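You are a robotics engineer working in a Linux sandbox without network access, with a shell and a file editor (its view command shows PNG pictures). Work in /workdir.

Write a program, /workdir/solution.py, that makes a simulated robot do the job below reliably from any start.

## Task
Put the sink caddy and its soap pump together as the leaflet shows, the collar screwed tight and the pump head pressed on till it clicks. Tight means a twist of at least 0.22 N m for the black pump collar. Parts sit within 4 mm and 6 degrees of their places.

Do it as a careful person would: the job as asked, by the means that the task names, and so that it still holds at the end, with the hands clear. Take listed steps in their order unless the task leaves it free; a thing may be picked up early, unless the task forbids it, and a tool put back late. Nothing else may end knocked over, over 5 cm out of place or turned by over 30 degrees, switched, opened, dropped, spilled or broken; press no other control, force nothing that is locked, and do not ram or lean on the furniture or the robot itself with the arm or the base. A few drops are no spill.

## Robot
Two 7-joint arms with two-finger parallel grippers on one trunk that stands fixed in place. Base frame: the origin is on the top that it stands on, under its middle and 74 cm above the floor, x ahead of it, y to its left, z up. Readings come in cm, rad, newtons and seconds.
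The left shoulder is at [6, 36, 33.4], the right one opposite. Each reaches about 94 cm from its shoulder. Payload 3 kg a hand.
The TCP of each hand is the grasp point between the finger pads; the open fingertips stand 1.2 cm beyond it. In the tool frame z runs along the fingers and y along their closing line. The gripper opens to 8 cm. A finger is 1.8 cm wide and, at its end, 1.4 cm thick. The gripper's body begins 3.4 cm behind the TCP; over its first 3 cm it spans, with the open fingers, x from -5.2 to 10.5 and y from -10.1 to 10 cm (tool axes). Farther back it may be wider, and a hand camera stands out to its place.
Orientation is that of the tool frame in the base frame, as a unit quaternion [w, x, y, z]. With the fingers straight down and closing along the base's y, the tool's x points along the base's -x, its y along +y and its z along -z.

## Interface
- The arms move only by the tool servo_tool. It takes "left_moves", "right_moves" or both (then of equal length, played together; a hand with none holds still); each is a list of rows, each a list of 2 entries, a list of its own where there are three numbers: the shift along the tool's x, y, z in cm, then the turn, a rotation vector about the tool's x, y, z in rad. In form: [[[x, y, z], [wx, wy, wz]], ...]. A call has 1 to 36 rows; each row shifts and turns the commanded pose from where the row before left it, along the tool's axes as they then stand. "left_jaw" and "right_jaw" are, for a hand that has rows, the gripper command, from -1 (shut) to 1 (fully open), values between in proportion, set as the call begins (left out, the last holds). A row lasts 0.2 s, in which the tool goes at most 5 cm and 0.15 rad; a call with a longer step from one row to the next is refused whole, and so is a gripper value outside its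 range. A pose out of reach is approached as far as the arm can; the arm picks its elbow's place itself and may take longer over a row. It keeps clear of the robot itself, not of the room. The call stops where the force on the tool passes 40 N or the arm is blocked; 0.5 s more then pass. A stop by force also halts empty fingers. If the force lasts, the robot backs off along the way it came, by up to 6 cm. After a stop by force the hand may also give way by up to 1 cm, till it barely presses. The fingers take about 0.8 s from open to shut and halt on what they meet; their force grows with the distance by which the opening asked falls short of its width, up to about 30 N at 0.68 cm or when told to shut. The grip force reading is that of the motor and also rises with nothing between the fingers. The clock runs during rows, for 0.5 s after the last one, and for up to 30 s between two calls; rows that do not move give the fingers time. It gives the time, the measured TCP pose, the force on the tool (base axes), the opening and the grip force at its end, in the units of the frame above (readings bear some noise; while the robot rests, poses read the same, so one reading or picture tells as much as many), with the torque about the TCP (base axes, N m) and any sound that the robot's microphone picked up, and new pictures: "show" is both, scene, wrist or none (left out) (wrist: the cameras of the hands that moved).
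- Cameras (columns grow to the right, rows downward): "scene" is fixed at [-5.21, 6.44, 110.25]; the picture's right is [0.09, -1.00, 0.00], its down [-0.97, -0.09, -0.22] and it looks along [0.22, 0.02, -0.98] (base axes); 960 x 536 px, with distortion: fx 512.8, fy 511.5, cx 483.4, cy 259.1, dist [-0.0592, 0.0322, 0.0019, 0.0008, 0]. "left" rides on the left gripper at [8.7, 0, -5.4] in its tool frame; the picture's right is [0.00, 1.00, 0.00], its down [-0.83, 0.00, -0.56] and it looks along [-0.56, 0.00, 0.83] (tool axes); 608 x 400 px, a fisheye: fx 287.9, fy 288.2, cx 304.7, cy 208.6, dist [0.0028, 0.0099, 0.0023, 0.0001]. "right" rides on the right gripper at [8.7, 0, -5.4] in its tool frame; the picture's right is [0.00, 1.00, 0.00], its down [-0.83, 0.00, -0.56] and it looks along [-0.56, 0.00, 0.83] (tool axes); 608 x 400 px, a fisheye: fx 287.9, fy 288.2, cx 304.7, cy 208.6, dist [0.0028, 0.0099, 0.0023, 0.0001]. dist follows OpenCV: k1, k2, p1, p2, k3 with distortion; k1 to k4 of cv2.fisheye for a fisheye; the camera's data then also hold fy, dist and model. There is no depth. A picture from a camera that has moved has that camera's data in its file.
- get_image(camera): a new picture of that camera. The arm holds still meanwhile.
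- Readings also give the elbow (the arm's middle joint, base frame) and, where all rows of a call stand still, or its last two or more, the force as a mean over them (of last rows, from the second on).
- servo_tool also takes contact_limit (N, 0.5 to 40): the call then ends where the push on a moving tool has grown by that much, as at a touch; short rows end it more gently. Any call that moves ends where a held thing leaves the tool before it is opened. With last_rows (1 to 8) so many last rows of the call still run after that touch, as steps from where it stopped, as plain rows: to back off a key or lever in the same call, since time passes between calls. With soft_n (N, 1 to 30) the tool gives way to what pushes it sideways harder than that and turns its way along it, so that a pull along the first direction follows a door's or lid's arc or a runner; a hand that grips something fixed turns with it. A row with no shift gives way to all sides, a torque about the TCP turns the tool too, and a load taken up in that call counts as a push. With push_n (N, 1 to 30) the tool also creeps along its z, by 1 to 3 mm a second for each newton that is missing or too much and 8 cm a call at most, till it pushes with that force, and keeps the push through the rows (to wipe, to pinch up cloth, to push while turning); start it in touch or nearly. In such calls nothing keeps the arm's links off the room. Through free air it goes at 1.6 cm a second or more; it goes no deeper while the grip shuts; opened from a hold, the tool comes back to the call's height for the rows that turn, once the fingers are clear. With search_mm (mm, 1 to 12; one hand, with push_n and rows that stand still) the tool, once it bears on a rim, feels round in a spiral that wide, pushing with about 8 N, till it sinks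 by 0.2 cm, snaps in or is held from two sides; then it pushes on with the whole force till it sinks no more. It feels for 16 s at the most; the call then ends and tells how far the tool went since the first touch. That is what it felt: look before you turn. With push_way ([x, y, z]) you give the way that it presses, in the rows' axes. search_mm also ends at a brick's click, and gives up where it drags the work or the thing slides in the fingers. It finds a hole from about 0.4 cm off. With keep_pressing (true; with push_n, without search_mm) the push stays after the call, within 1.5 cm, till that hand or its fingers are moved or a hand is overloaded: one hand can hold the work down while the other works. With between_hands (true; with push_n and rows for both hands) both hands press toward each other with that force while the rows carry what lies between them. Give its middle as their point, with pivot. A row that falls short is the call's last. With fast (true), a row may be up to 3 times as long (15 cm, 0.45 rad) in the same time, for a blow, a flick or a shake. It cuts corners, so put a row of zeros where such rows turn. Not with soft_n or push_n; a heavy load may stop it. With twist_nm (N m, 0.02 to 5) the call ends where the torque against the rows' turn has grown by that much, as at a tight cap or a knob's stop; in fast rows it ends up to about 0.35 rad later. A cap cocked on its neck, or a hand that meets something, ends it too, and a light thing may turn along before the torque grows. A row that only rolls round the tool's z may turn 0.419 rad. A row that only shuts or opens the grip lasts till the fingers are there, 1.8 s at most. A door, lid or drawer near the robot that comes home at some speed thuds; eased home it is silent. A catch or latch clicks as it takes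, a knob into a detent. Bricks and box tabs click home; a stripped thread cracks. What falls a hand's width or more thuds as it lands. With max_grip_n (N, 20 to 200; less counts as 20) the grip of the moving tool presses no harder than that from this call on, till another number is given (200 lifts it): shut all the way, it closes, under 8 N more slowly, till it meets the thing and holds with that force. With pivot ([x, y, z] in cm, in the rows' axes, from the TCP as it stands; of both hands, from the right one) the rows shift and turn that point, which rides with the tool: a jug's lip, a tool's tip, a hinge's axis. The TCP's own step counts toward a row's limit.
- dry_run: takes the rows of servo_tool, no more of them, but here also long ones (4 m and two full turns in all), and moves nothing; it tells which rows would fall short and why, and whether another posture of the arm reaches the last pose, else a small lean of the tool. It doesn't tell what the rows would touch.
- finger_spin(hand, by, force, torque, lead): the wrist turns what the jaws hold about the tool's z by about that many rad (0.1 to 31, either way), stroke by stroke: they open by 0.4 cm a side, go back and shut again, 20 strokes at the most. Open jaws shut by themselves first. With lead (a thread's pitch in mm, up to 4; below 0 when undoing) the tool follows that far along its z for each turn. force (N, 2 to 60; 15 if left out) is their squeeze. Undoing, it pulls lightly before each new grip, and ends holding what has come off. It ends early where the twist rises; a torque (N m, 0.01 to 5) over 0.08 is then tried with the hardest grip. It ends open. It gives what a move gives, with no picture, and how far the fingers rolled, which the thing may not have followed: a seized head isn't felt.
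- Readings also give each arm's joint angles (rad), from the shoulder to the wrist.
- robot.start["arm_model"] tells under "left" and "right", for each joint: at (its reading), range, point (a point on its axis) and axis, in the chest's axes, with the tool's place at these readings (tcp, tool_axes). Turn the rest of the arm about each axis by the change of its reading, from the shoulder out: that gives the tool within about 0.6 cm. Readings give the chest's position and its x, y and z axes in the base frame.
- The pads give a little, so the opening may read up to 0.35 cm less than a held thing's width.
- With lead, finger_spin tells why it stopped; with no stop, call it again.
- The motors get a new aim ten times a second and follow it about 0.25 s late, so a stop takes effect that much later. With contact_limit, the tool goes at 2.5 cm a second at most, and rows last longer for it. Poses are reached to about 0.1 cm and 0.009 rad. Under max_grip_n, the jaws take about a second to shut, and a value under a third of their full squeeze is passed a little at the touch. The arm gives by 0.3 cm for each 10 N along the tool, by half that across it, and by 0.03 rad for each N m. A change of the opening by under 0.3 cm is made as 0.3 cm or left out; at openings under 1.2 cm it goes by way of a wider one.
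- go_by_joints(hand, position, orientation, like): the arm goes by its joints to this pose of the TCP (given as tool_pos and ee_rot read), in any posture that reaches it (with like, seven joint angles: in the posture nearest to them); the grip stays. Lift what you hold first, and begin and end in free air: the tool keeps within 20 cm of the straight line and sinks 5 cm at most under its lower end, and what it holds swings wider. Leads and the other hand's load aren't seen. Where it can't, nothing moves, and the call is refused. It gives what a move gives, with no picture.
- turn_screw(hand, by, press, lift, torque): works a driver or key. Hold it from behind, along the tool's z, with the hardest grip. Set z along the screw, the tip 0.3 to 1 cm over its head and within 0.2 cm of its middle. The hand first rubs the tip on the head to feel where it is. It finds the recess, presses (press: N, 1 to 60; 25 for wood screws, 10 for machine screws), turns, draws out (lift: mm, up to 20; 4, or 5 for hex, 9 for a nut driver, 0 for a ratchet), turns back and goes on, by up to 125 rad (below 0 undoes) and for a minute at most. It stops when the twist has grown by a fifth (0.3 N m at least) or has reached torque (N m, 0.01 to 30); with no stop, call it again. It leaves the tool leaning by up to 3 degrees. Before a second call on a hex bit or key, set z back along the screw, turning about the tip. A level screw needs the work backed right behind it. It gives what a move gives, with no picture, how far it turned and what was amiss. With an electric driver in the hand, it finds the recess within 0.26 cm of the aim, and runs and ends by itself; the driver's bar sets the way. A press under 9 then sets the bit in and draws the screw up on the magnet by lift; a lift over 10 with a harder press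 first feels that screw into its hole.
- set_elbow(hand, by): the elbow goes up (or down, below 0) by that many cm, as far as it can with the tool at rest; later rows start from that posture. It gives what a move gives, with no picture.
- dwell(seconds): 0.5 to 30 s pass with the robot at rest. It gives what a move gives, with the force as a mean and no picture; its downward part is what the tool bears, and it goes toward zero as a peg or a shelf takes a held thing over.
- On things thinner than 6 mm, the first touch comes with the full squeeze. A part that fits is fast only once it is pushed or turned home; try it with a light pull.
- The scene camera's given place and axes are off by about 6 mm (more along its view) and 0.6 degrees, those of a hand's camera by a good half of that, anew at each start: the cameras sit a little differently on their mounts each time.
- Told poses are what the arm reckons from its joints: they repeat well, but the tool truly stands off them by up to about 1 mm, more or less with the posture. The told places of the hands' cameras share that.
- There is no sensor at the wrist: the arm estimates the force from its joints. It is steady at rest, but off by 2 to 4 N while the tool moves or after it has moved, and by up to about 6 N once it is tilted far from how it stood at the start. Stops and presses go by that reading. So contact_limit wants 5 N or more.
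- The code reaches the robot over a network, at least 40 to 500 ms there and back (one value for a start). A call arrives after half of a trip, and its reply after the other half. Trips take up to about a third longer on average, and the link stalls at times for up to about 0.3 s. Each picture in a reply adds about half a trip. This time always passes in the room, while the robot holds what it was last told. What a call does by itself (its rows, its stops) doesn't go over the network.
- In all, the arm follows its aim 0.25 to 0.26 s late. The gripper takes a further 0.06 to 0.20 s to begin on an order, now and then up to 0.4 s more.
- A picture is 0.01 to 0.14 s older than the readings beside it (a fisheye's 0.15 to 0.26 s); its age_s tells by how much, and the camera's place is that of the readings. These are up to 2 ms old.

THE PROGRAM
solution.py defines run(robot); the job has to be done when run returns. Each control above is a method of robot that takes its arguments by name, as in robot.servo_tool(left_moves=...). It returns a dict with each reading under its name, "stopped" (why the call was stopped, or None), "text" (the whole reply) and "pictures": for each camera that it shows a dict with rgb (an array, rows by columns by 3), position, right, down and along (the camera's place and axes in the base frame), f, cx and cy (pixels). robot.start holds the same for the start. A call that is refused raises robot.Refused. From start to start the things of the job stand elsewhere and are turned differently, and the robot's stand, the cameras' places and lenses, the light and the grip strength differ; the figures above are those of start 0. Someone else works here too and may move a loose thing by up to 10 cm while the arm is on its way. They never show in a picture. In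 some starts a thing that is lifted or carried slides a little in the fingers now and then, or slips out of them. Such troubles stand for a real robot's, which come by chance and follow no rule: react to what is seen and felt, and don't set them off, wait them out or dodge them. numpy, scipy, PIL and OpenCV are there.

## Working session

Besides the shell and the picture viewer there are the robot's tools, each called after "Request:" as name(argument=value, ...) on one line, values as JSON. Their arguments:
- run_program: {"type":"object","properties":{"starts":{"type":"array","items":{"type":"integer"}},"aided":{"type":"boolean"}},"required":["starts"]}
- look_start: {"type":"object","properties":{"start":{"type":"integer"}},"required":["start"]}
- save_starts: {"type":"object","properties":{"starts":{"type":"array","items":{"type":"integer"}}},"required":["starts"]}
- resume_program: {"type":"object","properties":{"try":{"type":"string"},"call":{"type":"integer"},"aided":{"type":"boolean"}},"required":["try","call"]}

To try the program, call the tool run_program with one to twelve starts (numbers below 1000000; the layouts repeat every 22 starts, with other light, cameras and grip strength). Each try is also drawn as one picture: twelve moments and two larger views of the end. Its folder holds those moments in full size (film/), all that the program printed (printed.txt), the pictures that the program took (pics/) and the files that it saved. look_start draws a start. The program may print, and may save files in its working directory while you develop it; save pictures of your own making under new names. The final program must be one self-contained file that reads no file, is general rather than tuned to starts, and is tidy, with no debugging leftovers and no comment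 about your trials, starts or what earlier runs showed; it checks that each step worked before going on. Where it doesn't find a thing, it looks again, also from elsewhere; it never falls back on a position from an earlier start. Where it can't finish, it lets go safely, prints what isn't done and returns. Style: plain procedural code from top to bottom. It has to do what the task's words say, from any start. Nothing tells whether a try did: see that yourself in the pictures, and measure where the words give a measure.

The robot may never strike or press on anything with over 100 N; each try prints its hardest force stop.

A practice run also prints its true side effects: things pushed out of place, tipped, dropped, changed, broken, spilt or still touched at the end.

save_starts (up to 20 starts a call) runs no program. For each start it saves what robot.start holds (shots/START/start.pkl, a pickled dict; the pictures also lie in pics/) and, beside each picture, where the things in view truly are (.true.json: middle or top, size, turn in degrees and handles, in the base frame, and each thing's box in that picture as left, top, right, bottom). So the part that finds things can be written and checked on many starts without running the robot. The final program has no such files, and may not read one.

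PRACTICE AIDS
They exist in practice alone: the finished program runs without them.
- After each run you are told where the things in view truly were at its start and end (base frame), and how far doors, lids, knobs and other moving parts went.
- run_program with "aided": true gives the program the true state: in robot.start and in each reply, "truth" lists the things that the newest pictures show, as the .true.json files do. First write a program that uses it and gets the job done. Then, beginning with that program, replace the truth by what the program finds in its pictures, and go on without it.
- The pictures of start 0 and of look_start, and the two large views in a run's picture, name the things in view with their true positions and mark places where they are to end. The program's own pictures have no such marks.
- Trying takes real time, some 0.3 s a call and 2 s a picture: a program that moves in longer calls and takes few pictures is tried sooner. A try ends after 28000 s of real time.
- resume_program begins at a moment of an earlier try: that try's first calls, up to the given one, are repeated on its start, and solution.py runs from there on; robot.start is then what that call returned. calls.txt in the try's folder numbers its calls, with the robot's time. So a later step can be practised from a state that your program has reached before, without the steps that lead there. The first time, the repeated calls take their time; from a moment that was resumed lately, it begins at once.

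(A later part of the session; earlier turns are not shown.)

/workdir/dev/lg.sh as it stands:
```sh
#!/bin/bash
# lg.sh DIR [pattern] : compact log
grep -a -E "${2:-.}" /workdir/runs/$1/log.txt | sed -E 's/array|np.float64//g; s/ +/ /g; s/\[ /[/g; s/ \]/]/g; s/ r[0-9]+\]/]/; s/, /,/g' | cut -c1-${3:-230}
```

Request:
run_program(starts=[1033,1034,1035,1036,1037,1038,1039,1040,1041,1042,1043], aided=false)

```text
start 1033: the program ran to its end; ended at 2090 s after 559 calls; force stops 0; side effects: none; picture: runs/030_start1033/film.png
truly, at the start (base frame, cm): square soap bottle middle [35.2, 53.4, 6.3], turned 48.0 degrees; white pump barrel middle [45.3, 32.6, 6.7], turned -90.0 degrees; steel valve ball middle [45.1, 37.8, 1.5], turned -65.0 degrees; pump spring middle [37.4, 44.0, 1.9], turned 34.0 degrees; pump plunger middle [39.3, 27.3, 2.2], turned 5.0 degrees; square rail post middle [46.3, -12.0, 7.5], turned 0.0 degrees; square rail post middle [46.3, -18.4, 7.5], turned 0.0 degrees; steel cloth rail middle [35.2, -26.3, 2.7], turned -90.0 degrees; slatted drip grid middle [24.5, -10.1, 1.5], turned 137.0 degrees; scouring stone middle [27.6, -20.2, 2.1], turned 0.0 degrees; orange brush cup middle [34.6, -7.9, 2.9], turned 77.0 degrees; wooden palm brush middle [57.0, -26.2, 2.3], turned 100.0 degrees; black pump collar middle [25.6, 34.3, 2.2], turned -29.0 degrees; caddy leaflet middle [62.8, 14.4, 13.3], turned -92.0 degrees; blue pump board middle [36.8, 39.8, 2.5], turned -90.0 degrees; green caddy base middle [34.0, 10.8, 1.2], turned -90.0 degrees
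truly, at the end (base frame, cm): square soap bottle middle [32.6, 20.6, 6.4], turned 91.0 degrees; pump plunger middle [32.5, 20.5, 14.4], turned 108.0 degrees; square rail post middle [46.3, -12.0, 7.5], turned 0.0 degrees; square rail post middle [46.3, -18.4, 7.5], turned 0.0 degrees; steel cloth rail middle [35.2, -26.3, 2.7], turned -90.0 degrees; slatted drip grid middle [24.5, -10.1, 1.5], turned 137.0 degrees; scouring stone middle [27.6, -20.2, 2.1], turned 0.0 degrees; orange brush cup middle [34.6, -7.9, 2.9], turned 77.0 degrees; wooden palm brush middle [57.0, -26.2, 2.3], turned 100.0 degrees; black pump collar middle [32.6, 20.6, 12.4], turned -17.0 degrees; steel pump head middle [24.5, 54.7, 0.9], turned -78.0 degrees; blue pump board middle [36.8, 39.8, 2.5], turned -90.0 degrees; caddy leaflet middle [62.8, 14.4, 13.3], turned -92.0 degrees; blue caddy board middle [36.8, -18.2, 1.4], turned -90.0 degrees
head: the right arm was stopped (stopped (left hand): the held thing left the tool; the co
Giving up, as the head does not get into its place. Not done: head, post 1, post 2, rail, grid, cup, stone, brush.
t 2090 cpu 1387 calls 559

start 1034: the program ran to its end; ended at 1709 s after 642 calls; force stops 0; side effects: none; picture: runs/030_start1034/film.png
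truly, at the start (base frame, cm): square soap bottle middle [35.6, 48.0, 6.3], turned 75.0 degrees; white pump barrel middle [46.7, 26.8, 6.7], turned -89.0 degrees; steel valve ball middle [49.2, 31.7, 1.5], turned 37.0 degrees; pump spring middle [26.1, 23.2, 1.9], turned -16.0 degrees; pump plunger middle [35.7, 35.2, 3.0], turned -1.0 degrees; square rail post middle [46.9, -18.1, 7.5], turned -2.0 degrees; square rail post middle [46.7, -24.5, 7.5], turned -2.0 degrees; steel cloth rail middle [35.5, -32.0, 2.7], turned -92.0 degrees; slatted drip grid middle [23.1, -17.6, 1.4], turned 96.0 degrees; scouring stone middle [9.2, -21.1, 1.3], turned -164.0 degrees; orange brush cup middle [40.2, -16.2, 2.9], turned -18.0 degrees; wooden palm brush middle [38.2, -25.3, 4.5], turned -92.0 degrees; black pump collar middle [22.9, 36.8, 1.9], turned -4.0 degrees; steel pump head middle [17.1, 43.4, 1.2], turned 161.0 degrees; caddy leaflet middle [63.8, 5.5, 13.3], turned -89.0 degrees; blue pump board middle [38.1, 33.9, 2.5], turned -89.0 degrees
truly, at the end (base frame, cm): square soap bottle middle [32.6, 15.6, 6.4], turned 91.0 degrees; pump plunger middle [32.5, 15.6, 14.4], turned 150.0 degrees; square rail post middle [37.8, -5.7, 6.9], turned 90.0 degrees; square rail post middle [37.8, 10.3, 6.9], turned 90.0 degrees; steel cloth rail middle [37.9, 1.9, 11.9], turned 0.0 degrees; slatted drip grid middle [32.3, 6.7, 2.5], turned -90.0 degrees; scouring stone middle [32.2, 6.5, 4.5], turned 91.0 degrees; orange brush cup middle [32.2, -2.9, 3.1], turned -157.0 degrees; wooden palm brush middle [32.3, -2.9, 5.2], turned 96.0 degrees; black pump collar middle [32.6, 15.6, 12.4], turned 5.0 degrees; steel pump head middle [30.6, 15.6, 16.5], turned -90.0 degrees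; blue pump board middle [38.1, 33.9, 2.5], turned -89.0 degrees; blue caddy board middle [37.2, -24.0, 1.4], turned -92.0 degrees
brush: the brush is not where it was
The caddy and its pump are put together.
t 1709 cpu 700 calls 638

start 1035: the program ran to its end; ended at 1547 s after 625 calls; force stops 0; side effects: none; picture: runs/030_start1035/film.png
truly, at the start (base frame, cm): square soap bottle middle [47.8, 49.0, 6.6], turned 140.0 degrees; white pump barrel middle [45.3, 32.6, 6.7], turned -90.0 degrees; steel valve ball middle [38.7, 28.4, 1.5], turned -1.0 degrees; pump spring middle [32.1, 40.7, 1.9], turned 77.0 degrees; pump plunger middle [49.5, 37.3, 3.0], turned -179.0 degrees; square rail post middle [46.1, -11.9, 7.5], turned 1.0 degrees; square rail post middle [46.1, -18.3, 7.5], turned 1.0 degrees; steel cloth rail middle [35.2, -26.2, 2.7], turned -89.0 degrees; slatted drip grid middle [22.4, -12.3, 1.4], turned -18.0 degrees; scouring stone middle [11.7, -14.5, 1.3], turned 47.0 degrees; orange brush cup middle [39.4, -10.7, 2.9], turned 155.0 degrees; wooden palm brush middle [37.6, -19.4, 4.5], turned -89.0 degrees; black pump collar middle [17.3, 53.8, 1.4], turned -15.0 degrees; steel pump head middle [18.4, 33.3, 1.2], turned 79.0 degrees; caddy leaflet middle [64.6, 13.7, 13.3], turned -89.0 degrees; blue pump board middle [36.8, 39.8, 2.5], turned -90.0 degrees
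truly, at the end (base frame, cm): square soap bottle middle [32.6, 20.6, 6.4], turned 89.0 degrees; pump plunger middle [32.5, 20.6, 14.4], turned 115.0 degrees; square rail post middle [37.8, -0.7, 6.9], turned 90.0 degrees; square rail post middle [37.8, 15.3, 6.9], turned 90.0 degrees; steel cloth rail middle [37.8, 7.0, 11.9], turned 0.0 degrees; slatted drip grid middle [32.3, 11.7, 2.5], turned -90.0 degrees; scouring stone middle [32.0, 11.5, 4.5], turned -91.0 degrees; orange brush cup middle [32.2, 1.9, 3.1], turned 50.0 degrees; wooden palm brush middle [32.2, 1.9, 5.2], turned 99.0 degrees; black pump collar middle [32.6, 20.6, 12.4], turned 5.0 degrees; steel pump head middle [30.6, 20.6, 16.4], turned -90.0 degrees; blue pump board middle [36.7, 39.9, 2.5], turned -90.0 degrees; blue caddy board middle [36.6, -18.2, 1.4], turned -89.0 degrees; caddy leaflet middle [64.6, 13.7, 13.3], turned -89.0 degrees
head: no free way for the left arm
head: no free way for the left arm
head: the left hand did not arrive (stopped in row 6 (left hand): the held thing left the 
The caddy and its pump are put together.
t 1547 cpu 659 calls 619

start 1036: the program ran to its end; ended at 1483 s after 598 calls; force stops 0; side effects: none; picture: runs/030_start1036/film.png
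truly, at the start (base frame, cm): square soap bottle middle [44.1, 38.6, 6.6], turned 79.0 degrees; white pump barrel middle [45.3, 32.6, 6.7], turned -90.0 degrees; steel valve ball middle [25.3, 30.1, 1.5], turned 161.0 degrees; pump spring middle [44.5, 44.7, 1.9], turned -150.0 degrees; pump plunger middle [41.3, 47.0, 3.0], turned -122.0 degrees; square rail post middle [46.3, -12.0, 7.5], turned 0.0 degrees; square rail post middle [46.3, -18.4, 7.5], turned 0.0 degrees; steel cloth rail middle [35.3, -26.3, 2.7], turned -90.0 degrees; slatted drip grid middle [28.3, -34.2, 1.1], turned -125.0 degrees; scouring stone middle [16.9, -13.5, 1.3], turned -28.0 degrees; orange brush cup middle [34.2, -10.5, 2.9], turned -90.0 degrees; wooden palm brush middle [41.3, -14.3, 4.5], turned 108.0 degrees; black pump collar middle [29.9, 43.5, 2.2], turned 148.0 degrees; steel pump head middle [17.3, 53.6, 1.2], turned -43.0 degrees; blue pump board middle [36.8, 39.8, 2.5], turned -90.0 degrees; caddy leaflet middle [64.2, 16.0, 13.3], turned -91.0 degrees
truly, at the end (base frame, cm): square soap bottle middle [32.6, 20.6, 6.4], turned 0.0 degrees; pump plunger middle [32.5, 20.6, 14.4], turned 167.0 degrees; square rail post middle [37.8, -0.7, 6.9], turned 90.0 degrees; square rail post middle [37.8, 15.3, 6.9], turned 90.0 degrees; steel cloth rail middle [37.8, 6.9, 11.9], turned 0.0 degrees; slatted drip grid middle [32.3, 11.7, 2.5], turned 90.0 degrees; scouring stone middle [32.1, 11.6, 4.5], turned -90.0 degrees; orange brush cup middle [32.1, 2.0, 3.1], turned 135.0 degrees; wooden palm brush middle [32.1, 2.0, 5.2], turned -41.0 degrees; black pump collar middle [32.6, 20.6, 12.4], turned 125.0 degrees; steel pump head middle [30.6, 20.6, 16.5], turned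 -90.0 degrees; blue pump board middle [36.8, 39.8, 2.5], turned -90.0 degrees; caddy leaflet middle [64.2, 16.0, 13.3], turned -91.0 degrees; blue caddy board middle [36.8, -18.2, 1.4], turned -90.0 degrees
plunger: it is not clear how the plunger is held
stone: the stone cannot be set in as it is held
The caddy and its pump are put together.
t 1483 cpu 493 calls 594

start 1037: the program ran to its end; ended at 1531 s after 630 calls; force stops 0; side effects: none; picture: runs/030_start1037/film.png
truly, at the start (base frame, cm): square soap bottle middle [43.1, 52.9, 6.6], turned -5.0 degrees; white pump barrel middle [40.3, 37.6, 6.7], turned -90.0 degrees; steel valve ball middle [34.7, 32.5, 0.7], turned 75.0 degrees; pump spring middle [29.2, 35.0, 1.9], turned -65.0 degrees; pump plunger middle [25.7, 32.3, 2.2], turned 52.0 degrees; square rail post middle [41.7, -9.1, 7.5], turned -5.0 degrees; square rail post middle [41.2, -15.4, 7.5], turned -5.0 degrees; steel cloth rail middle [29.5, -22.4, 2.7], turned -95.0 degrees; slatted drip grid middle [23.1, -27.8, 1.2], turned 8.0 degrees; scouring stone middle [15.9, -15.9, 1.8], turned 98.0 degrees; orange brush cup middle [33.3, -7.8, 2.9], turned -95.0 degrees; wooden palm brush middle [32.6, -15.7, 4.5], turned -95.0 degrees; black pump collar middle [13.1, 54.8, 1.4], turned -8.0 degrees; steel pump head middle [25.4, 51.9, 2.0], turned 155.0 degrees; caddy leaflet middle [58.6, 16.6, 13.3], turned -92.0 degrees; green caddy base middle [29.0, 15.8, 1.2], turned -90.0 degrees
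truly, at the end (base frame, cm): square soap bottle middle [27.5, 25.6, 6.4], turned 91.0 degrees; pump plunger middle [27.4, 25.6, 14.4], turned -70.0 degrees; square rail post middle [32.7, 20.3, 6.9], turned -90.0 degrees; square rail post middle [32.8, 4.3, 6.9], turned 90.0 degrees; steel cloth rail middle [32.7, 12.0, 11.9], turned 0.0 degrees; slatted drip grid middle [27.2, 16.7, 2.5], turned -90.0 degrees; scouring stone middle [27.0, 16.7, 4.5], turned -90.0 degrees; orange brush cup middle [27.2, 7.0, 3.1], turned 34.0 degrees; wooden palm brush middle [27.1, 7.0, 5.2], turned 57.0 degrees; black pump collar middle [27.5, 25.6, 12.4], turned -15.0 degrees; steel pump head middle [25.5, 25.6, 16.5], turned -90.0 degrees; caddy leaflet middle [58.6, 16.6, 13.3], turned -92.0 degrees; blue pump board middle [31.8, 44.8, 2.5], turned -90.0 degrees
spring: no free way for the right arm
spring: the spring cannot be set in as it is held
grid: no free way for the left arm
grid: no free way for the left arm
grid: no free way for the left arm
grid: no free way for the left arm
grid: no free way for the left arm
The caddy and its pump are put together.
t 1531 cpu 678 calls 620

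start 1038: the program ran to its end; ended at 1253 s after 407 calls; force stops 0; side effects: none; picture: runs/030_start1038/film.png
truly, at the start (base frame, cm): square soap bottle middle [35.2, 54.1, 6.6], turned 127.0 degrees; white pump barrel middle [41.1, 37.9, 6.7], turned -89.0 degrees; steel valve ball middle [43.6, 56.3, 1.5], turned -132.0 degrees; pump spring middle [46.2, 39.4, 1.9], turned -52.0 degrees; pump plunger middle [35.7, 30.1, 0.6], turned -22.0 degrees; square rail post middle [41.8, -9.3, 7.5], turned 0.0 degrees; square rail post middle [41.9, -15.7, 7.5], turned 0.0 degrees; steel cloth rail middle [30.9, -23.7, 2.7], turned -90.0 degrees; slatted drip grid middle [19.1, -9.1, 1.5], turned 117.0 degrees; scouring stone middle [5.7, -15.6, 1.3], turned -115.0 degrees; orange brush cup middle [31.5, -5.8, 2.9], turned 10.0 degrees; wooden palm brush middle [45.2, -21.6, 4.5], turned -178.0 degrees; caddy leaflet middle [58.4, 13.0, 13.3], turned -89.0 degrees; blue pump board middle [32.5, 45.0, 2.5], turned -89.0 degrees; blue caddy board middle [32.4, -15.6, 1.4], turned -90.0 degrees; green caddy base middle [29.0, 15.8, 1.2], turned -90.0 degrees
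truly, at the end (base frame, cm): square soap bottle middle [27.6, 25.6, 6.4], turned -180.0 degrees; white pump barrel middle [27.6, 25.6, 7.5], turned 179.0 degrees; pump spring middle [27.9, 25.5, 14.0], turned -137.0 degrees; pump plunger middle [14.8, 25.7, 0.6], turned 37.0 degrees; square rail post middle [41.8, -9.3, 7.5], turned 0.0 degrees; square rail post middle [41.9, -15.7, 7.5], turned 0.0 degrees; steel cloth rail middle [30.9, -23.7, 2.7], turned -90.0 degrees; slatted drip grid middle [19.1, -9.1, 1.5], turned 117.0 degrees; scouring stone middle [5.7, -15.6, 1.3], turned -115.0 degrees; orange brush cup middle [31.5, -5.8, 2.9], turned 10.0 degrees; wooden palm brush middle [45.2, -21.6, 4.5], turned -178.0 degrees; black pump collar middle [11.4, 55.6, 1.4], turned -173.0 degrees; steel pump head middle [12.6, 49.9, 1.2], turned 98.0 degrees; blue pump board middle [32.5, 45.0, 2.5], turned -89.0 degrees; green caddy base middle [29.0, 15.8, 1.2], turned -90.0 degrees; caddy leaflet middle [58.4, 13.0, 13.3], turned -89.0 degrees
plunger: there is no way to grip the plunger
plunger: there is no way to grip the plunger
plunger: there is no way to grip the plunger
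plunger: there is no way to grip the plunger
plunger: there is no way to grip the plunger
plunger: there is no way to grip the plunger
plunger: there is no way to grip the plunger
plunger: there is no way to grip the plunger
ile "solution.py", line 2829, in note
    if DEV.ntrouble>=int(json.load(open('/workdir/modes.json')).get('max',99)): raise Abort('too many troubles')
                                                                                ^^^^^^^^^^^^^^^^^^^^^^^^^^^^^^^^
<run_path>.Abort: too many troubles

t 1252 cpu 1306 calls 406

start 1039: the program ran to its end; ended at 1225 s after 540 calls; force stops 0; side effects: none; picture: runs/030_start1039/film.png
truly, at the start (base frame, cm): square soap bottle middle [40.5, 40.0, 6.6], turned 40.0 degrees; white pump barrel middle [43.9, 32.3, 6.7], turned -89.0 degrees; steel valve ball middle [48.6, 36.7, 1.5], turned -89.0 degrees; pump spring middle [34.0, 34.4, 1.9], turned -77.0 degrees; pump plunger middle [40.0, 31.6, 3.0], turned 39.0 degrees; square rail post middle [45.8, -11.7, 7.5], turned 2.0 degrees; square rail post middle [46.0, -18.1, 7.5], turned 2.0 degrees; steel cloth rail middle [35.2, -26.3, 2.7], turned -88.0 degrees; slatted drip grid middle [22.9, -12.1, 1.5], turned -172.0 degrees; scouring stone middle [20.0, -22.0, 1.7], turned 15.0 degrees; orange brush cup middle [38.8, -8.3, 2.9], turned -166.0 degrees; wooden palm brush middle [31.0, -19.9, 4.5], turned -176.0 degrees; black pump collar middle [27.6, 37.7, 2.2], turned 76.0 degrees; steel pump head middle [20.4, 38.2, 2.0], turned -81.0 degrees; caddy leaflet middle [64.2, 6.4, 13.3], turned -91.0 degrees; blue pump board middle [35.2, 39.3, 2.5], turned -89.0 degrees
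truly, at the end (base frame, cm): square soap bottle middle [32.6, 20.6, 6.4], turned 1.0 degrees; pump plunger middle [32.6, 20.6, 14.4], turned -122.0 degrees; square rail post middle [37.8, -0.7, 6.9], turned 90.0 degrees; square rail post middle [37.8, 15.3, 6.9], turned 90.0 degrees; steel cloth rail middle [37.7, 7.1, 11.9], turned 0.0 degrees; slatted drip grid middle [32.3, 11.7, 2.5], turned 90.0 degrees; scouring stone middle [32.0, 11.5, 4.5], turned -91.0 degrees; orange brush cup middle [32.3, 2.0, 3.1], turned 60.0 degrees; wooden palm brush middle [32.2, 2.1, 5.2], turned -42.0 degrees; black pump collar middle [32.6, 20.6, 12.4], turned 38.0 degrees; steel pump head middle [30.6, 20.6, 16.5], turned -90.0 degrees; blue pump board middle [35.2, 39.3, 2.5], turned -89.0 degrees; blue caddy board middle [36.5, -18.2, 1.4], turned -88.0 degrees
The caddy and its pump are put together.
t 1225 cpu 450 calls 532

start 1040: the program ran to its end; ended at 1295 s after 582 calls; force stops 0; side effects: none; picture: runs/030_start1040/film.png
truly, at the start (base frame, cm): square soap bottle middle [42.2, 24.2, 6.6], turned 77.0 degrees; white pump barrel middle [44.3, 15.9, 6.7], turned -92.0 degrees; steel valve ball middle [39.1, 30.7, 1.5], turned -126.0 degrees; pump spring middle [36.4, 12.6, 1.9], turned -74.0 degrees; pump plunger middle [49.9, 37.4, 2.2], turned 28.0 degrees; square rail post middle [47.8, -29.3, 7.5], turned -2.0 degrees; square rail post middle [47.6, -35.6, 7.5], turned -2.0 degrees; steel cloth rail middle [36.3, -43.2, 2.7], turned -92.0 degrees; slatted drip grid middle [21.0, -29.5, 0.7], turned 95.0 degrees; scouring stone middle [28.8, -36.9, 2.1], turned -2.0 degrees; orange brush cup middle [32.5, -26.6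, 2.9], turned 142.0 degrees; wooden palm brush middle [39.1, -36.4, 4.5], turned -92.0 degrees; black pump collar middle [25.9, 36.0, 2.0], turned -3.0 degrees; steel pump head middle [15.9, 23.7, 1.2], turned -50.0 degrees; blue caddy board middle [38.1, -35.2, 1.4], turned -92.0 degrees; caddy leaflet middle [64.1, -8.3, 13.3], turned -89.0 degrees
truly, at the end (base frame, cm): square soap bottle middle [32.6, 5.6, 6.4], turned 1.0 degrees; pump plunger middle [32.5, 5.6, 14.4], turned -112.0 degrees; square rail post middle [37.8, -15.7, 6.9], turned 90.0 degrees; square rail post middle [37.8, 0.3, 6.9], turned 90.0 degrees; steel cloth rail middle [37.8, -8.1, 11.9], turned 0.0 degrees; slatted drip grid middle [32.3, -3.3, 2.5], turned -90.0 degrees; scouring stone middle [32.1, -3.4, 4.5], turned 90.0 degrees; orange brush cup middle [32.3, -13.0, 3.1], turned 156.0 degrees; wooden palm brush middle [32.4, -13.0, 5.2], turned -61.0 degrees; black pump collar middle [32.6, 5.6, 12.4], turned -8.0 degrees; steel pump head middle [30.6, 5.7, 16.5], turned -92.0 degrees; blue caddy board middle [38.1, -35.2, 1.4], turned -92.0 degrees; blue pump board middle [36.0, 23.3, 2.5], turned -92.0 degrees
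The caddy and its pump are put together.
t 1295 cpu 464 calls 580

start 1041: the program ran to its end; ended at 1254 s after 540 calls; force stops 0; side effects: none; picture: runs/030_start1041/film.png
truly, at the start (base frame, cm): square soap bottle middle [40.9, 34.1, 6.6], turned 17.0 degrees; white pump barrel middle [45.3, 22.6, 6.7], turned -90.0 degrees; steel valve ball middle [50.2, 23.0, 1.5], turned 168.0 degrees; pump spring middle [40.1, 17.3, 1.1], turned 179.0 degrees; pump plunger middle [34.3, 39.9, 3.0], turned 79.0 degrees; square rail post middle [47.8, -21.9, 7.5], turned -2.0 degrees; square rail post middle [47.6, -28.3, 7.5], turned -2.0 degrees; steel cloth rail middle [36.3, -35.9, 2.7], turned -92.0 degrees; slatted drip grid middle [28.7, -23.1, 1.5], turned -178.0 degrees; scouring stone middle [17.0, -21.0, 1.3], turned -63.0 degrees; orange brush cup middle [38.0, -21.5, 2.9], turned 152.0 degrees; wooden palm brush middle [39.1, -29.1, 4.5], turned -92.0 degrees; black pump collar middle [20.1, 28.2, 1.4], turned 113.0 degrees; steel pump head middle [25.9, 43.5, 1.2], turned -2.0 degrees; caddy leaflet middle [63.5, 0.8, 13.3], turned -90.0 degrees; blue pump board middle [36.8, 29.8, 2.5], turned -90.0 degrees
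truly, at the end (base frame, cm): square soap bottle middle [32.6, 10.6, 6.4], turned 91.0 degrees; pump plunger middle [32.5, 10.6, 14.4], turned -24.0 degrees; square rail post middle [37.8, -10.7, 6.9], turned 90.0 degrees; square rail post middle [37.8, 5.3, 6.9], turned 90.0 degrees; steel cloth rail middle [37.8, -3.0, 11.9], turned 0.0 degrees; slatted drip grid middle [32.3, 1.7, 2.5], turned -90.0 degrees; scouring stone middle [32.0, 1.4, 4.5], turned 87.0 degrees; orange brush cup middle [32.2, -8.0, 3.1], turned 34.0 degrees; wooden palm brush middle [32.2, -8.0, 5.2], turned 74.0 degrees; black pump collar middle [32.6, 10.6, 12.4], turned 106.0 degrees; steel pump head middle [30.6, 10.6, 16.5], turned -90.0 degrees; blue caddy board middle [38.1, -27.8, 1.4], turned -92.0 degrees; blue pump board middle [36.8, 29.8, 2.5], turned -90.0 degrees
rail: the right hand did not arrive (out of reach)
The caddy and its pump are put together.
t 1254 cpu 385 calls 538

start 1042: the program ran to its end; ended at 2233 s after 831 calls; force stops 0; side effects: none; picture: runs/030_start1042/film.png
truly, at the start (base frame, cm): square soap bottle middle [48.3, 47.9, 6.6], turned 5.0 degrees; white pump barrel middle [45.3, 32.6, 6.7], turned -90.0 degrees; steel valve ball middle [33.3, 26.4, 0.7], turned -139.0 degrees; pump spring middle [37.5, 38.2, 1.9], turned 145.0 degrees; pump plunger middle [50.3, 33.5, 3.0], turned 105.0 degrees; square rail post middle [46.3, -12.0, 7.5], turned 0.0 degrees; square rail post middle [46.3, -18.4, 7.5], turned 0.0 degrees; steel cloth rail middle [35.3, -26.3, 2.7], turned -90.0 degrees; slatted drip grid middle [23.9, -10.3, 1.5], turned 101.0 degrees; scouring stone middle [17.6, -25.4, 1.3], turned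 -171.0 degrees; orange brush cup middle [38.2, -9.5, 2.9], turned 138.0 degrees; wooden palm brush middle [37.8, -18.3, 4.5], turned 105.0 degrees; black pump collar middle [26.1, 36.0, 2.2], turned 91.0 degrees; steel pump head middle [15.9, 45.1, 1.2], turned -162.0 degrees; caddy leaflet middle [64.9, -0.1, 13.3], turned -90.0 degrees; green caddy base middle [34.0, 10.8, 1.2], turned -90.0 degrees
truly, at the end (base frame, cm): square soap bottle middle [32.6, 20.6, 6.4], turned 1.0 degrees; pump plunger middle [32.5, 20.6, 14.4], turned -49.0 degrees; square rail post middle [37.8, -0.7, 6.9], turned 90.0 degrees; square rail post middle [37.8, 15.3, 6.9], turned 90.0 degrees; steel cloth rail middle [37.8, 6.9, 11.9], turned 0.0 degrees; slatted drip grid middle [32.3, 11.7, 2.5], turned -90.0 degrees; scouring stone middle [17.6, -25.4, 1.3], turned -171.0 degrees; orange brush cup middle [32.2, 2.1, 3.1], turned 22.0 degrees; wooden palm brush middle [37.8, -18.3, 4.5], turned 105.0 degrees; black pump collar middle [32.6, 20.6, 12.4], turned 111.0 degrees; steel pump head middle [30.6, 20.6, 16.5], turned -90.0 degrees; green caddy base middle [34.0, 10.8, 1.2], turned -90.0 degrees; caddy leaflet middle [64.9, -0.1, 13.3], turned -90.0 degrees; blue caddy board middle [36.8, -18.2, 1.4], turned -90.0 degrees; blue pump board middle [36.8, 39.8, 2.5], turned -90.0 degrees
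grid: there is no way to grip the grid
grid: there is no way to grip the grid
grid: there is no way to grip the grid
grid: there is no way to grip the grid
grid: there is no way to grip the grid
grid: there is no way to grip the grid
 in('TROUBLE','search','plan') and world.reply['t']>json.load(open('/workdir/modes.json')).get('cap',1e9): raise Abort('too long')
                                                                                                                      ^^^^^^^^^^^^^^^^^^^^^^^
<run_path>.Abort: too long

t 2233 cpu 1385 calls 829

start 1043: the program ran to its end; ended at 2225 s after 762 calls; force stops 0; side effects: none; picture: runs/030_start1043/film.png
truly, at the start (base frame, cm): square soap bottle middle [40.2, 39.8, 6.6], turned -101.0 degrees; white pump barrel middle [45.4, 21.3, 6.7], turned -91.0 degrees; steel valve ball middle [40.3, 30.6, 1.5], turned 59.0 degrees; pump spring middle [47.0, 42.4, 1.1], turned 51.0 degrees; pump plunger middle [50.7, 29.9, 3.0], turned 96.0 degrees; square rail post middle [46.3, -22.0, 7.5], turned 5.0 degrees; square rail post middle [46.8, -28.4, 7.5], turned 5.0 degrees; steel cloth rail middle [36.4, -37.2, 2.7], turned -85.0 degrees; slatted drip grid middle [22.0, -23.8, 1.4], turned 151.0 degrees; scouring stone middle [23.9, -32.0, 2.1], turned 11.0 degrees; orange brush cup middle [39.6, -27.0, 2.9], turned 137.0 degrees; wooden palm brush middle [31.4, -32.1, 4.5], turned -2.0 degrees; black pump collar middle [23.8, 31.6, 2.2], turned -63.0 degrees; steel pump head middle [21.9, 25.4, 2.0], turned -83.0 degrees; caddy leaflet middle [64.5, 4.1, 13.3], turned -90.0 degrees; blue caddy board middle [37.3, -29.0, 1.4], turned -85.0 degrees
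truly, at the end (base frame, cm): square soap bottle middle [32.6, 10.6, 6.4], turned -89.0 degrees; pump plunger middle [32.5, 10.6, 14.4], turned 175.0 degrees; square rail post middle [37.8, -10.7, 6.9], turned 90.0 degrees; square rail post middle [37.8, 5.3, 6.9], turned 90.0 degrees; steel cloth rail middle [37.9, -2.9, 11.9], turned 0.0 degrees; slatted drip grid middle [32.3, 1.7, 2.5], turned 90.0 degrees; scouring stone middle [35.7, 1.0, 4.4], turned -93.0 degrees; orange brush cup middle [32.2, -7.9, 3.1], turned -30.0 degrees; wooden palm brush middle [18.0, 2.8, 3.7], turned 13.0 degrees; black pump collar middle [32.6, 10.6, 12.4], turned -24.0 degrees; steel pump head middle [30.6, 10.6, 16.5], turned -90.0 degrees; green caddy base middle [34.0, 0.8, 1.2], turned -90.0 degrees; caddy leaflet middle [64.5, 4.1, 13.3], turned -90.0 degrees; blue pump board middle [37.0, 28.7, 2.5], turned -91.0 degrees; blue caddy board middle [37.3, -29.0, 1.4], turned -85.0 degrees
grid: there is no way to grip the grid
cup: the cup is not where it was
stone: there is no way to grip the stone
stone: there is no way to grip the stone
stone: there is no way to grip the stone
stone: there is no way to grip the stone
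 in('TROUBLE','search','plan') and world.reply['t']>json.load(open('/workdir/modes.json')).get('cap',1e9): raise Abort('too long')
                                                                                                                      ^^^^^^^^^^^^^^^^^^^^^^^
<run_path>.Abort: too long

t 2224 cpu 1781 calls 761
```

```bash
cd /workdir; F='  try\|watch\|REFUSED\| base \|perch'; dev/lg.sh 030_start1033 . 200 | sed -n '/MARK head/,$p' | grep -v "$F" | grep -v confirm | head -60
```

```text
[205 t545] === MARK head
[205 t545] plan head ('left',(5.6),([0.13,0. ,1.78]),([-0.26,0. ,-0.97]),([-1.33,0.31,0.66,2.68,2.62,-0.53,-2.91]))
[214 t566] gripped head 2.48 2.6 [-0.9 1. 1.]
[216 t568] in hand head 0.63 ((0.21),([0.06,0.02,-0.]),2) ((0.36),([-1.01,0.12,2.29]),-34) ((0.14),([-0.68,0.04,2.15]),-28)
[217 t568] STOP go_by_joints stopped (left hand): the held thing left the tool; the commanded pose is now the measured [16.61 50.99 6.85] [32.56 20.52 20.77] [0. -0.6 0. 2.5 0. 1.24 -0.3]
[217 t570] TROUBLE head the right arm was stopped (stopped (left hand): the held thing left the tool; the commanded pose is now the measured one) 
[233 t609] try head [14.63 47.9 1.7] 0.46 [14.1 48. 0.94] 3
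[233 t609] search head 0.46 [14.1 48. 0.94] 89.97 TRUE 
[238 t630] search head 0.53 [14.1 48.02 0.95] 89.94 TRUE 
[238 t630] plan head None
[244 t684] pushed head left 0 [-0.17 0.98 0.] 8.5 [-0.7 -0.12 -0.71] None [-1.2 1.3 -1.2] [-0.08 0.08 -0.04]
[256 t713] try head [13.71 56.39 1.7] 0.49 [12.53 56.35 0.93] 3
[256 t713] search head 0.49 [12.53 56.35 0.93] 90.29 TRUE 
[262 t734] search head 0.56 [12.62 56.36 0.93] 89.95 TRUE 
[262 t734] plan head None
[269 t790] pushed head left 0 [0.94 -0.34 0.] 8.5 [-0.16 0.06 -0.98] None [-1.8 -0.9 -0.2] [0.19 -0.08 0.15]
[280 t816] try head [20.64 53.62 1.7] 0.52 [18.97 53.67 0.95] 3
[280 t816] search head 0.52 [18.97 53.67 0.95] 90.14 TRUE 
[284 t838] search head 0.53 [19.14 53.65 0.95] 89.85 TRUE 
[284 t838] plan head None
[289 t886] pushed head left 0 [0.94 0.34 0.] 4.5 [-0.16 -0.06 -0.98] None [-1.6 -0.6 -0.2] [0.09 0.05 0.14]
[299 t912] try head [23.4 54.52 1.7] 0.55 [22.26 55.39 0.95] 3
[299 t912] search head 0.55 [22.26 55.39 0.95] 90.18 TRUE 
[305 t935] search head 0.52 [22.23 55.33 0.95] 90.17 TRUE 
[305 t935] plan head None
[310 t984] pushed head left 8 [-0.94 -0.34 0.] 4.5 [0.06 -0.16 -0.98] None [-0.2 0.3 -0.3] [0.04 0.02 0.06]
[321 t1005] try head [20.48 53.46 1.7] 0.56 [19.38 54.4 0.94] 3
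[321 t1005] search head 0.56 [19.38 54.4 0.94] 89.94 TRUE 
[327 t1029] search head 0.58 [19.38 54.32 0.93] 90.85 TRUE 
[327 t1029] plan head None
[332 t1074] pushed head left 0 [-0.94 0.34 0.] 4.5 [-0.41 -0.19 -0.89] None [0.4 1.9 -0.6] [0.04 0.01 -0.15]
[342 t1094] try head [16.62 55.18 1.7] 0.58 [16.04 56.22 0.94] 3
[342 t1094] search head 0.58 [16.04 56.22 0.94] 90.09 TRUE 
[347 t1118] search head 0.61 [16.06 56.16 0.94] 90.6 TRUE 
[347 t1118] plan head None
[353 t1168] pushed head left 0 [0.77 -0.64 0.] 4.5 [-0.13 0.11 -0.98] None [-1. 0.2 0.5] [0.03 -0.08 0.11]
[365 t1199] try head [19.12 52.59 1.7] 0.53 [18.78 54. 0.95] 3
[365 t1199] search head 0.53 [18.78 54. 0.95] 89.66 TRUE 
[372 t1226] search head 0.64 [18.82 53.91 0.96] 90.2 TRUE 
[372 t1226] plan head None
[380 t1282] pushed head left 0 [0.94 0.34 0.] 4.5 [-0.16 -0.06 -0.98] None [-2.5 -0.7 3.5] [0.08 0. 0.15]
[391 t1309] try head [22.08 54.28 1.7] 0.53 [21.51 55.24 0.93] 3
[391 t1309] search head 0.53 [21.51 55.24 0.93] 90.28 TRUE 
[396 t1335] search head 0.55 [21.57 55.18 0.93] 90.38 TRUE 
[396 t1335] plan head None
[400 t1380] pushed head left 8 [-0.94 -0.34 0.] 4.5 [0.06 -0.16 -0.98] stopped in row 21 (left hand): the force on the tool changed by as much as was asked; the commanded pose now lies on the row's li
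[410 t1402] try head [19.81 53.32 1.7] 0.54 [19.17 54.14 0.95] 3
[410 t1402] search head 0.54 [19.17 54.14 0.95] 90.05 TRUE 
[418 t1435] search head 0.53 [19.13 54.14 0.98] 89.71 TRUE 
[418 t1435] plan head None
[426 t1490] pushed head left 0 [-0.94 0.34 0.] 4.5 [-0.12 -0.32 -0.94] None [-0.2 -0.7 -0.6] [0. -0.01 -0.02]
[437 t1516] try head [16.37 53. 1.7] 0.53 [15.65 53.6 0.95] 3
[437 t1516] search head 0.53 [15.65 53.6 0.95] 90.21 TRUE 
[441 t1545] search head 0.59 [15.64 53.53 0.95] 90.74 TRUE 
[441 t1545] plan head None
[447 t1597] pushed head left 0 [1. 0. 0.] 4.5 [-0.17 -0. -0.98] None [-3.3 0. 3.7] [0.01 0. 0.14]
[459 t1625] try head [20.14 52.53 1.7] 0.5 [18.98 53.46 0.94] 3
[459 t1625] search head 0.5 [18.98 53.46 0.94] 90.12 TRUE 
[464 t1650] search head 0.49 [19.09 53.47 1.08] 91.17 TRUE 
[464 t1650] plan head None
```

```bash
cd /workdir; F='  try\|watch\|REFUSED\| base \|perch'; dev/lg.sh 030_start1038 . 200 | sed -n '/MARK spring/,$p' | grep -v "$F" | grep -v confirm | head -50
```

```text
[161 t424] === MARK spring
[161 t424] plan spring ('left',(2.4),([0.25,0. ,2.48]),([-0.5 ,0. ,-0.87]),([-0.24,0.24,-0.06,2.45,0.62,0.85,0.51]))
[169 t447] gripped spring 1.35 1.45 [-0.4 1.4 0.9]
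[171 t449] in hand spring 0.53 ((0.53),([-0.02,0.04,-0.02]),1) ((0.3),([-0.26,0.03,0.09]),7)
[175 t458] in hand spring 0.56 ((0.56),([0.04,0.04,0.03]),1) ((0.22),([0.75,0.01,0.48]),-16)
[180 t468] in hand spring 0.53 ((0.4),([0.03,0.04,0.04]),1) ((0.25),([0.25,0.03,0.04]),11) ((0.24),([0.4 ,0.04,0.48]),-16)
[180 t468] both spring [27.6 25.83 15.56] s0.54 lean[-0.22 -0.04] bottle [27.45 25.77 6.39] s0.66 lean[-0.25 -0.64] barrel [27.46 25.83 7.49] s0.42 lean[-0.1 -0.03] TRUE 
[180 t468] miss spring [-0.14 -0.01 -0.57]
[183 t472] in hand spring 0.53 ((0.38),([0.01,0.04,0.04]),1) ((0.31),([-0.01,0.04,0.2]),10) ((0.21),([-0.52,0.04,0.44]),4)
[183 t472] both spring [27.43 25.82 14.95] s0.55 lean[-0.17 -0.18] bottle [27.53 25.77 6.4] s0.70 lean[-0.26 -0.64] barrel [27.54 25.83 7.49] s0.45 lean[-0.1 -0.03] TRUE 
[183 t472] miss spring [0.11 -0. 0.04]
[185 t477] slid spring stopped in row 7 (left hand): the force on the tool changed by as much as was asked; the commanded pose now lies on the row's line,as far along as the tool got short 0.94 [0.1 0
[186 t494] searched None short 0.19 [2.7 3.2 8.7] [0.02 -0.42 0.19] left joints allow a turn about the tool's z of: [3.84,-2.094] | the left tool went since the first touch: [-0.03,-0.41,-0.66] | head
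[188 t499] glide missed left None [-0.05 0.04 -0.34] [-0. -0. -0.] [0.39 -0.34 0.01 2.73 0.07 1.25 0.08] left joints allow a turn about the tool's z of: [4.712,-2.094] | head pan,tilt: [0.215,1.183]
[192 t504] bore barrel [27.54 25.83 7.49] s0.54 lean[-0.1 -0.03] spring 0.94 1.0 TRUE 
[192 t504] === MARK plunger
[202 t530] try plunger [13.72 28.11 0.6] 0.43 [15.06 25.93 0.61] 3
[202 t530] search plunger 0.43 [15.06 25.93 0.61] 94.46 TRUE 
[208 t548] try plunger [13.66 27.32 0.6] 0.39 [15.1 25.79 0.6] 2
[208 t548] search plunger 0.4 [15.11 25.78 0.6] 94.01 TRUE 
[208 t548] try plunger [13.72 28.11 0.6] 0.43 [15.06 25.93 0.61] 3
[208 t548] search plunger 0.43 [15.06 25.93 0.61] 94.46 TRUE 
[213 t566] search plunger 0.48 [15.08 25.91 0.61] 94.47 TRUE 
[213 t566] plan plunger None
[213 t566] TROUBLE plunger there is no way to grip the plunger 
[223 t620] try plunger [13.58 26.91 0.6] 0.43 [15. 25.86 0.61] 3
[223 t620] search plunger 0.43 [15. 25.86 0.61] 94.39 TRUE 
[229 t636] try plunger [13.61 27.25 0.6] 0.41 [15.08 25.97 0.61] 2
[229 t636] search plunger 0.41 [15.08 25.97 0.61] 94.47 TRUE 
[229 t636] try plunger [13.58 27.41 0.6] 0.43 [15. 25.86 0.61] 3
[229 t636] search plunger 0.43 [15. 25.86 0.61] 94.43 TRUE 
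[235 t654] search plunger 0.47 [15. 25.9 0.61] 94.63 TRUE 
[235 t654] plan plunger None
[235 t654] TROUBLE plunger there is no way to grip the plunger 
[246 t708] try plunger [13.5 27.4 0.6] 0.58 [14.84 25.72 0.61] 3
[246 t708] search plunger 0.58 [14.84 25.72 0.61] 94.32 TRUE 
[251 t726] search plunger 0.55 [14.89 25.71 0.62] 94.43 TRUE 
[251 t726] plan plunger None
[251 t726] TROUBLE plunger there is no way to grip the plunger 
[291 t831] search pump board 0.73 [32.47 45.04 2.44] 0.16 TRUE 
[291 t831] search caddy board 0.64 [32.31 -15.6 1.42] 0.37 TRUE 
[291 t831] search post 1 0.91 [41.82 -15.77 7.43] 0.46 TRUE 
[291 t831] search post 2 0.9 [41.78 -9.34 7.44] 0.49 TRUE 
[291 t831] search rail 0.53 [30.87 -23.73 2.73] 89.73 TRUE 
[291 t831] search cup 0.68 [31.45 -5.85 2.85] 0.07 TRUE 
[291 t831] search grid 0.62 [19.05 -9.1 1.52] 0.07 TRUE 
[291 t831] search brush 0.54 [45.21 -21.68 4.36] 0.07 TRUE 
[291 t831] search stone 0.5 [5.69 -15.61 1.29] 0.01 TRUE 
[291 t831] search collar 0.72 [11.3 55.66 1.4] 0.02 TRUE 
[291 t831] search head 0.47 [12.55 50.06 1.17] 0.02 TRUE 
```

```bash
cd /workdir; F='  try\|watch\|REFUSED\| base \|perch'; dev/lg.sh 030_start1042 . 170 | sed -n '1,/MARK bottle/p' | grep -v "$F" | grep -v confirm | sed -n '/MARK free/,$p'| head -12; echo ...; dev/lg.sh 030_start1042 . 170 | sed -n '/MARK grid/,$p' | grep -v "$F" | grep -v confirm | grep "grid\|MARK\|aside" | head -48
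```

```text
[39 t60] === MARK free
[46 t109] try ball [33.27 26.47 1.] 0.71 [33.31 26.55 0.68] 3
[46 t109] search ball 0.71 [33.31 26.55 0.68] 0.03 TRUE 
[54 t132] search ball 0.64 [33.25 26.36 0.68] 0.16 TRUE 
[54 t132] aside ball [19.98 10.84 0.08] [0. 0. 1.]
[64 t178] gripped ball 1.23 1.4 [-1.7 1. 1.4]
[66 t179] in hand ball 0.53 ((0.53),([0.01,0. ,-0.02]),0) ((0.07),([-0.47,0. ,-1.37]),0)
[69 t185] in hand ball 0.86 ((0.86),([-0. ,0.01,-0.02]),0)
[80 t219] try ball [20. 10.8 1.] 0.81 [20. 10.77 0.68] 3
[80 t219] search ball 0.81 [20. 10.77 0.68] 0.14 TRUE 
[84 t244] search ball 0.66 [19.96 10.76 0.68] 0.08 TRUE 
[84 t244] === MARK bottle
...
[440 t1075] === MARK grid
[440 t1075] plan grid ('right',(4.7),([0. ,1.93,1.68]),([-0. ,-0.26,-0.97]),([1.04,0.03,0.04,2.77,-0.31,0.57,-0.4]))
[448 t1090] gripped grid 5.53 5.6 [-0.1 0.2 2.5]
[450 t1092] in hand grid 0.75 ((0.75),([0. ,0. ,-0.03]),0) ((0.65),([-0.11,0.02,0.09]),-1)
[454 t1103] in hand grid 0.73 ((0.73),([0.01,0.01,-0.05]),0) ((0.66),([-0.02,0. ,-0.03]),0)
[459 t1111] in hand grid 0.73 ((0.72),([0. ,0.01,-0.05]),0) ((0.61),([-0.02,0.01,-0.03]),0)
[459 t1111] miss grid [0.01 0.02 -0.61]
[461 t1116] slid grid None short 0.11 [0.9 1. 4.1] [-0.02 -0. 0.11]
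[466 t1121] after grid [31.24 11.29 3.05] s0.76 lean[-0.26 -0.49] 0.74 [0.33 0.51 0.51 0.69 0.62 0.48 0.28] [-0.9 -0.25 0.62] 0.01 TRUE 
[469 t1138] pushed grid right 8 [1. -0. -0.] 2.3 [-0. -0. -1.] None [-3.7 2.3 0.5] [-0.15 -0.03 0.01]
[479 t1171] pushed grid right 0 [0. 1. 0.] 1.25 [0. -0. -1.] None [-0.4 -0.4 0.1] [0.01 -0.01 0.01]
[484 t1179] after grid [32.21 11.74 2.39] s0.18 lean[0.04 -0.13] 0.18 [0.75 0.4 0.42 0.36 0.35 0.3 0.33] [0.07 0.09 -0.04] 0.0 TRUE 
[496 t1205] try grid [32.21 11.74 3.08] 0.57 [32.26 11.68 2.49] 3
[496 t1205] search grid 0.57 [32.26 11.68 2.49] 0.88 TRUE 
[501 t1224] search grid 0.51 [32.26 11.64 2.46] 0.48 TRUE 
[501 t1224] plan grid None
[501 t1224] TROUBLE grid there is no way to grip the grid 
[506 t1262] after grid [32.31 11.65 2.43] s0.20 lean[-0.55 -0.54] 0.19 [0.75 0.5 0.17 0.36 0.33 0.29 0.48] [0.09 0.1 0.01] 0.01 TRUE 
[517 t1291] try grid [32.81 11.15 3.08] 0.47 [32.24 11.71 3.03] 3
[517 t1291] search grid 0.47 [32.24 11.71 3.03] 1.0 TRUE 
[523 t1310] search grid 0.54 [32.36 11.74 2.31] 0.94 TRUE 
[523 t1310] plan grid None
[523 t1310] TROUBLE grid there is no way to grip the grid 
[528 t1349] after grid [32.32 11.68 2.39] s0.66 lean[-0.98 -0.27] 0.66 [0.75 0.69 0.61 0.48 0.46 0.41 0.68] [0.09 0.09 -0.03] 0.02 TRUE 
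[537 t1378] pushed grid right 8 [1. -0. -0.] 2.3 [-0. -0. -1.] None [-4.8 1.8 1.5] [-0.21 -0.05 -0.02]
[544 t1402] pushed grid right 0 [0. 1. 0.] 1.25 [0. -0. -1.] None [-0.3 -1.8 1.5] [-0. -0.09 -0.04]
[549 t1410] after grid [32.3 11.71 2.41] s0.18 lean[-0.09 -0.24] 0.17 [0.75 0.51 0.38 0.33 0.29 0.28 0.4] [0.09 0.1 -0.01] 0.0 TRUE 
[560 t1438] try grid [32.8 11.71 3.08] 0.69 [32.26 11.7 2.49] 3
[560 t1438] search grid 0.69 [32.26 11.7 2.49] 0.02 TRUE 
[566 t1457] search grid 0.6 [32.17 11.69 2.43] 0.02 TRUE 
[566 t1457] plan grid None
[566 t1457] TROUBLE grid there is no way to grip the grid 
[614 t1605] after grid [32.29 11.74 2.4] s0.74 lean[-0.63 -0.14] 0.73 [0.78 0.44 0.43 0.43 0.31 0.27 0.71] [0.1 0.09 -0.03] 0.01 TRUE 
[621 t1632] pushed grid right 8 [1. -0. -0.] 2.3 [0. 0. -1.] None [-3.4 -0.8 0.1] [-0.19 -0.03 -0.03]
[627 t1649] pushed grid right 0 [0. 1. 0.] 1.25 [0. -0. -1.] None [0.2 -2.6 1.7] [0.01 -0.11 -0.04]
[632 t1657] after grid [32.23 11.76 2.39] s0.20 lean[-0.19 -0.08] 0.19 [0.75 0.4 0.42 0.35 0.34 0.3 0.33] [0.07 0.1 -0.03] 0.0 TRUE 
[643 t1685] try grid [32.23 11.76 3.08] 0.61 [32.02 11.68 2.48] 3
[643 t1685] search grid 0.61 [32.02 11.68 2.48] 0.04 TRUE 
[649 t1704] search grid 0.62 [32.05 11.67 2.48] 0.08 TRUE 
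[649 t1704] plan grid None
[649 t1704] TROUBLE grid there is no way to grip the grid 
[654 t1742] after grid [32.29 11.65 2.41] s0.72 lean[-0.84 -0.61] 0.71 [0.75 0.69 0.25 0.37 0.34 0.3 0.67] [0.09 0.08 -0.01] 0.02 TRUE 
[661 t1768] pushed grid right 8 [1. 0. -0.] 2.3 [0. -0. -1.] None [-3.4 1.3 1.1] [-0.19 0. -0.04]
[668 t1791] pushed grid right 0 [-0. 1. 0.] 1.25 [0. 0. -1.] None [-0.9 -2.3 2.6] [0.02 -0.03 -0.06]
[673 t1800] after grid [32.23 11.74 2.41] s0.19 lean[0.04 -0.06] 0.19 [0.73 0.42 0.44 0.37 0.35 0.31 0.34] [0.09 0.09 -0.02] 0.0 TRUE 
[684 t1831] try grid [32.73 11.74 3.08] 0.53 [32.22 11.56 2.78] 3
[684 t1831] search grid 0.53 [32.22 11.56 2.78] 4.69 TRUE 
[690 t1849] search grid 0.57 [32.2 11.64 2.77] 2.99 TRUE 
```

```bash
cd /workdir; F='  try\|watch\|REFUSED\| base \|perch'; dev/lg.sh 030_start1043 . 200 | sed -n '/MARK grid/,/MARK cup/p' | grep -v "$F" | grep "plan\|TROUBLE\|aside\|drag\|search" | head; dev/lg.sh 030_start1043 . 230 | sed -n '/MARK stone/,$p' | grep -v "$F" | grep -v confirm | head -28; grep -a -A8 "MARK spring" runs/030_start1038/log.txt >/dev/null; grep -a "slid spring\|searched" runs/030_start1038/log.txt | cut -c1-600
```

```text
[352 t798] plan grid ('left',(7.2),([0. ,0.75,1.88]),([-0. ,-0.26,-0.97]),([0.82,0.73,0.53,1.73,-0.38,0.95,1.03]))
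[400 t917] search grid 0.75 [32.24 1.79 2.52] 0.1 TRUE 
[405 t932] search grid 0.57 [32.1 1.8 2.53] 0.1 TRUE 
[405 t932] plan grid None
[421 t1001] search grid 0.68 [32.26 1.78 2.53] 0.05 TRUE 
[426 t1017] search grid 0.56 [32.09 1.79 2.53] 0.04 TRUE 
[426 t1017] plan grid None
[426 t1017] TROUBLE grid there is no way to grip the grid 
[492 t1245] === MARK stone
[492 t1245] plan stone None
[500 t1274] try stone [23.49 -32.01 2.] 0.65 [23.95 -31.9 2.05] 3
[500 t1274] search stone 0.65 [23.95 -31.9 2.05] 0.1 TRUE 
[506 t1293] search stone 0.63 [23.97 -31.93 2.07] 0.03 TRUE 
[506 t1293] plan stone None
[506 t1293] aside brush [18.05 2.87 0.1] [0. 0. 1.]
[513 t1334] gripped brush 3.14 3.34 [0.2 -1.3 -1.5]
[515 t1335] in hand brush 0.73 ((0.73),([0.03,0.03,-0.03]),0) ((0.65),([-0.01,0.03,0.]),0)
[518 t1341] in hand brush 0.72 ((0.72),([0. ,0.04,-0.02]),0) ((0.64),([-0.03,0.04,0.02]),0)
[522 t1351] plan stone ('left',(7.8),([0. ,1.73,2.08]),([-0. ,-0.26,-0.97]),([1.19,0.8 ,0.03,1.49,0.3 ,0.91,1.22]))
[531 t1371] gripped stone 3.76 3.8 [-0.2 0.2 0.5]
[533 t1373] in hand stone 0.56 ((0.56),([-0.01,0.03,0.03]),-1) ((0.53),([-0.17,0.04,-0.05]),4)
[536 t1378] in hand stone 0.74 ((0.74),([0.04,0.05,-0.03]),0) ((0.45),([0. ,0. ,0.09]),-5)
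[543 t1390] in hand stone 0.56 ((0.31),([0.01,0.03,0.04]),-2) ((0.45),([-0.05,-0.01,0.16]),-5)
[543 t1390] miss stone [-0.05 0.17 -0.46]
[545 t1395] slid stone None short 0.08 [-1.5 -3.4 0.4] [-0.04 -0.04 0.08]
[550 t1401] after stone [32.32 1.83 4.49] s0.63 lean[-0.44 0.03] 0.62 [0.62 0.57 0.24] [0.06 0.15 -0.01] 0.07 TRUE 
[554 t1419] pushed stone left 8 [1. -0. 0.] 1.4 [0. 0.17 -0.98] None [-1.6 -1. -0.6] [-0. -0.01 0.02]
[557 t1421] after stone [32.72 1.96 4.5] s0.78 lean[-0.49 -0.1] 0.78 [0.46 0.72 0.72] [0.4 0.3 0.] 0.02 TRUE 
[557 t1421] plan stone None
[562 t1471] pushed stone left 0 [0.77 -0.64 0.] 4.5 [0.57 0.05 -0.82] None [-0.7 -3.7 0.4] [0.1 0.01 0.04]
[574 t1505] try stone [36.78 -0.11 4.4] 0.39 [35.7 1.03 4.18] 3
[574 t1505] try stone [40.78 -10.11 2.] 0.23 [38.05 -10.12 1.03] 3
[574 t1505] try stone [21.78 1.39 2.] 0.0 [21.78 1.39 1.9] 3
[574 t1505] try stone [49.78 13.39 2.] 0.09 [52.57 15.22 1.9] 3
[574 t1505] try stone [41.28 8.89 2.] 0.13 [41.67 11.57 1.29] 3
[574 t1505] try stone [41.28 13.39 2.] 0.16 [41.67 12.63 1.29] 2
[185 t477 r1693] slid spring stopped in row 7 (left hand): the force on the tool changed by as much as was asked; the commanded pose now lies on the row's line, as far along as the tool got short 0.94 [0.1 0.  0. ] [0.08 0.01 0.94]
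[186 t494 r1751] searched None short 0.19 [2.7 3.2 8.7] [ 0.02 -0.42  0.19] left joints allow a turn about the tool's z of: [3.84, -2.094] | the left tool went since the first touch: [-0.03, -0.41, -0.66] | head pan, tilt: [0.215, 1.183]
```

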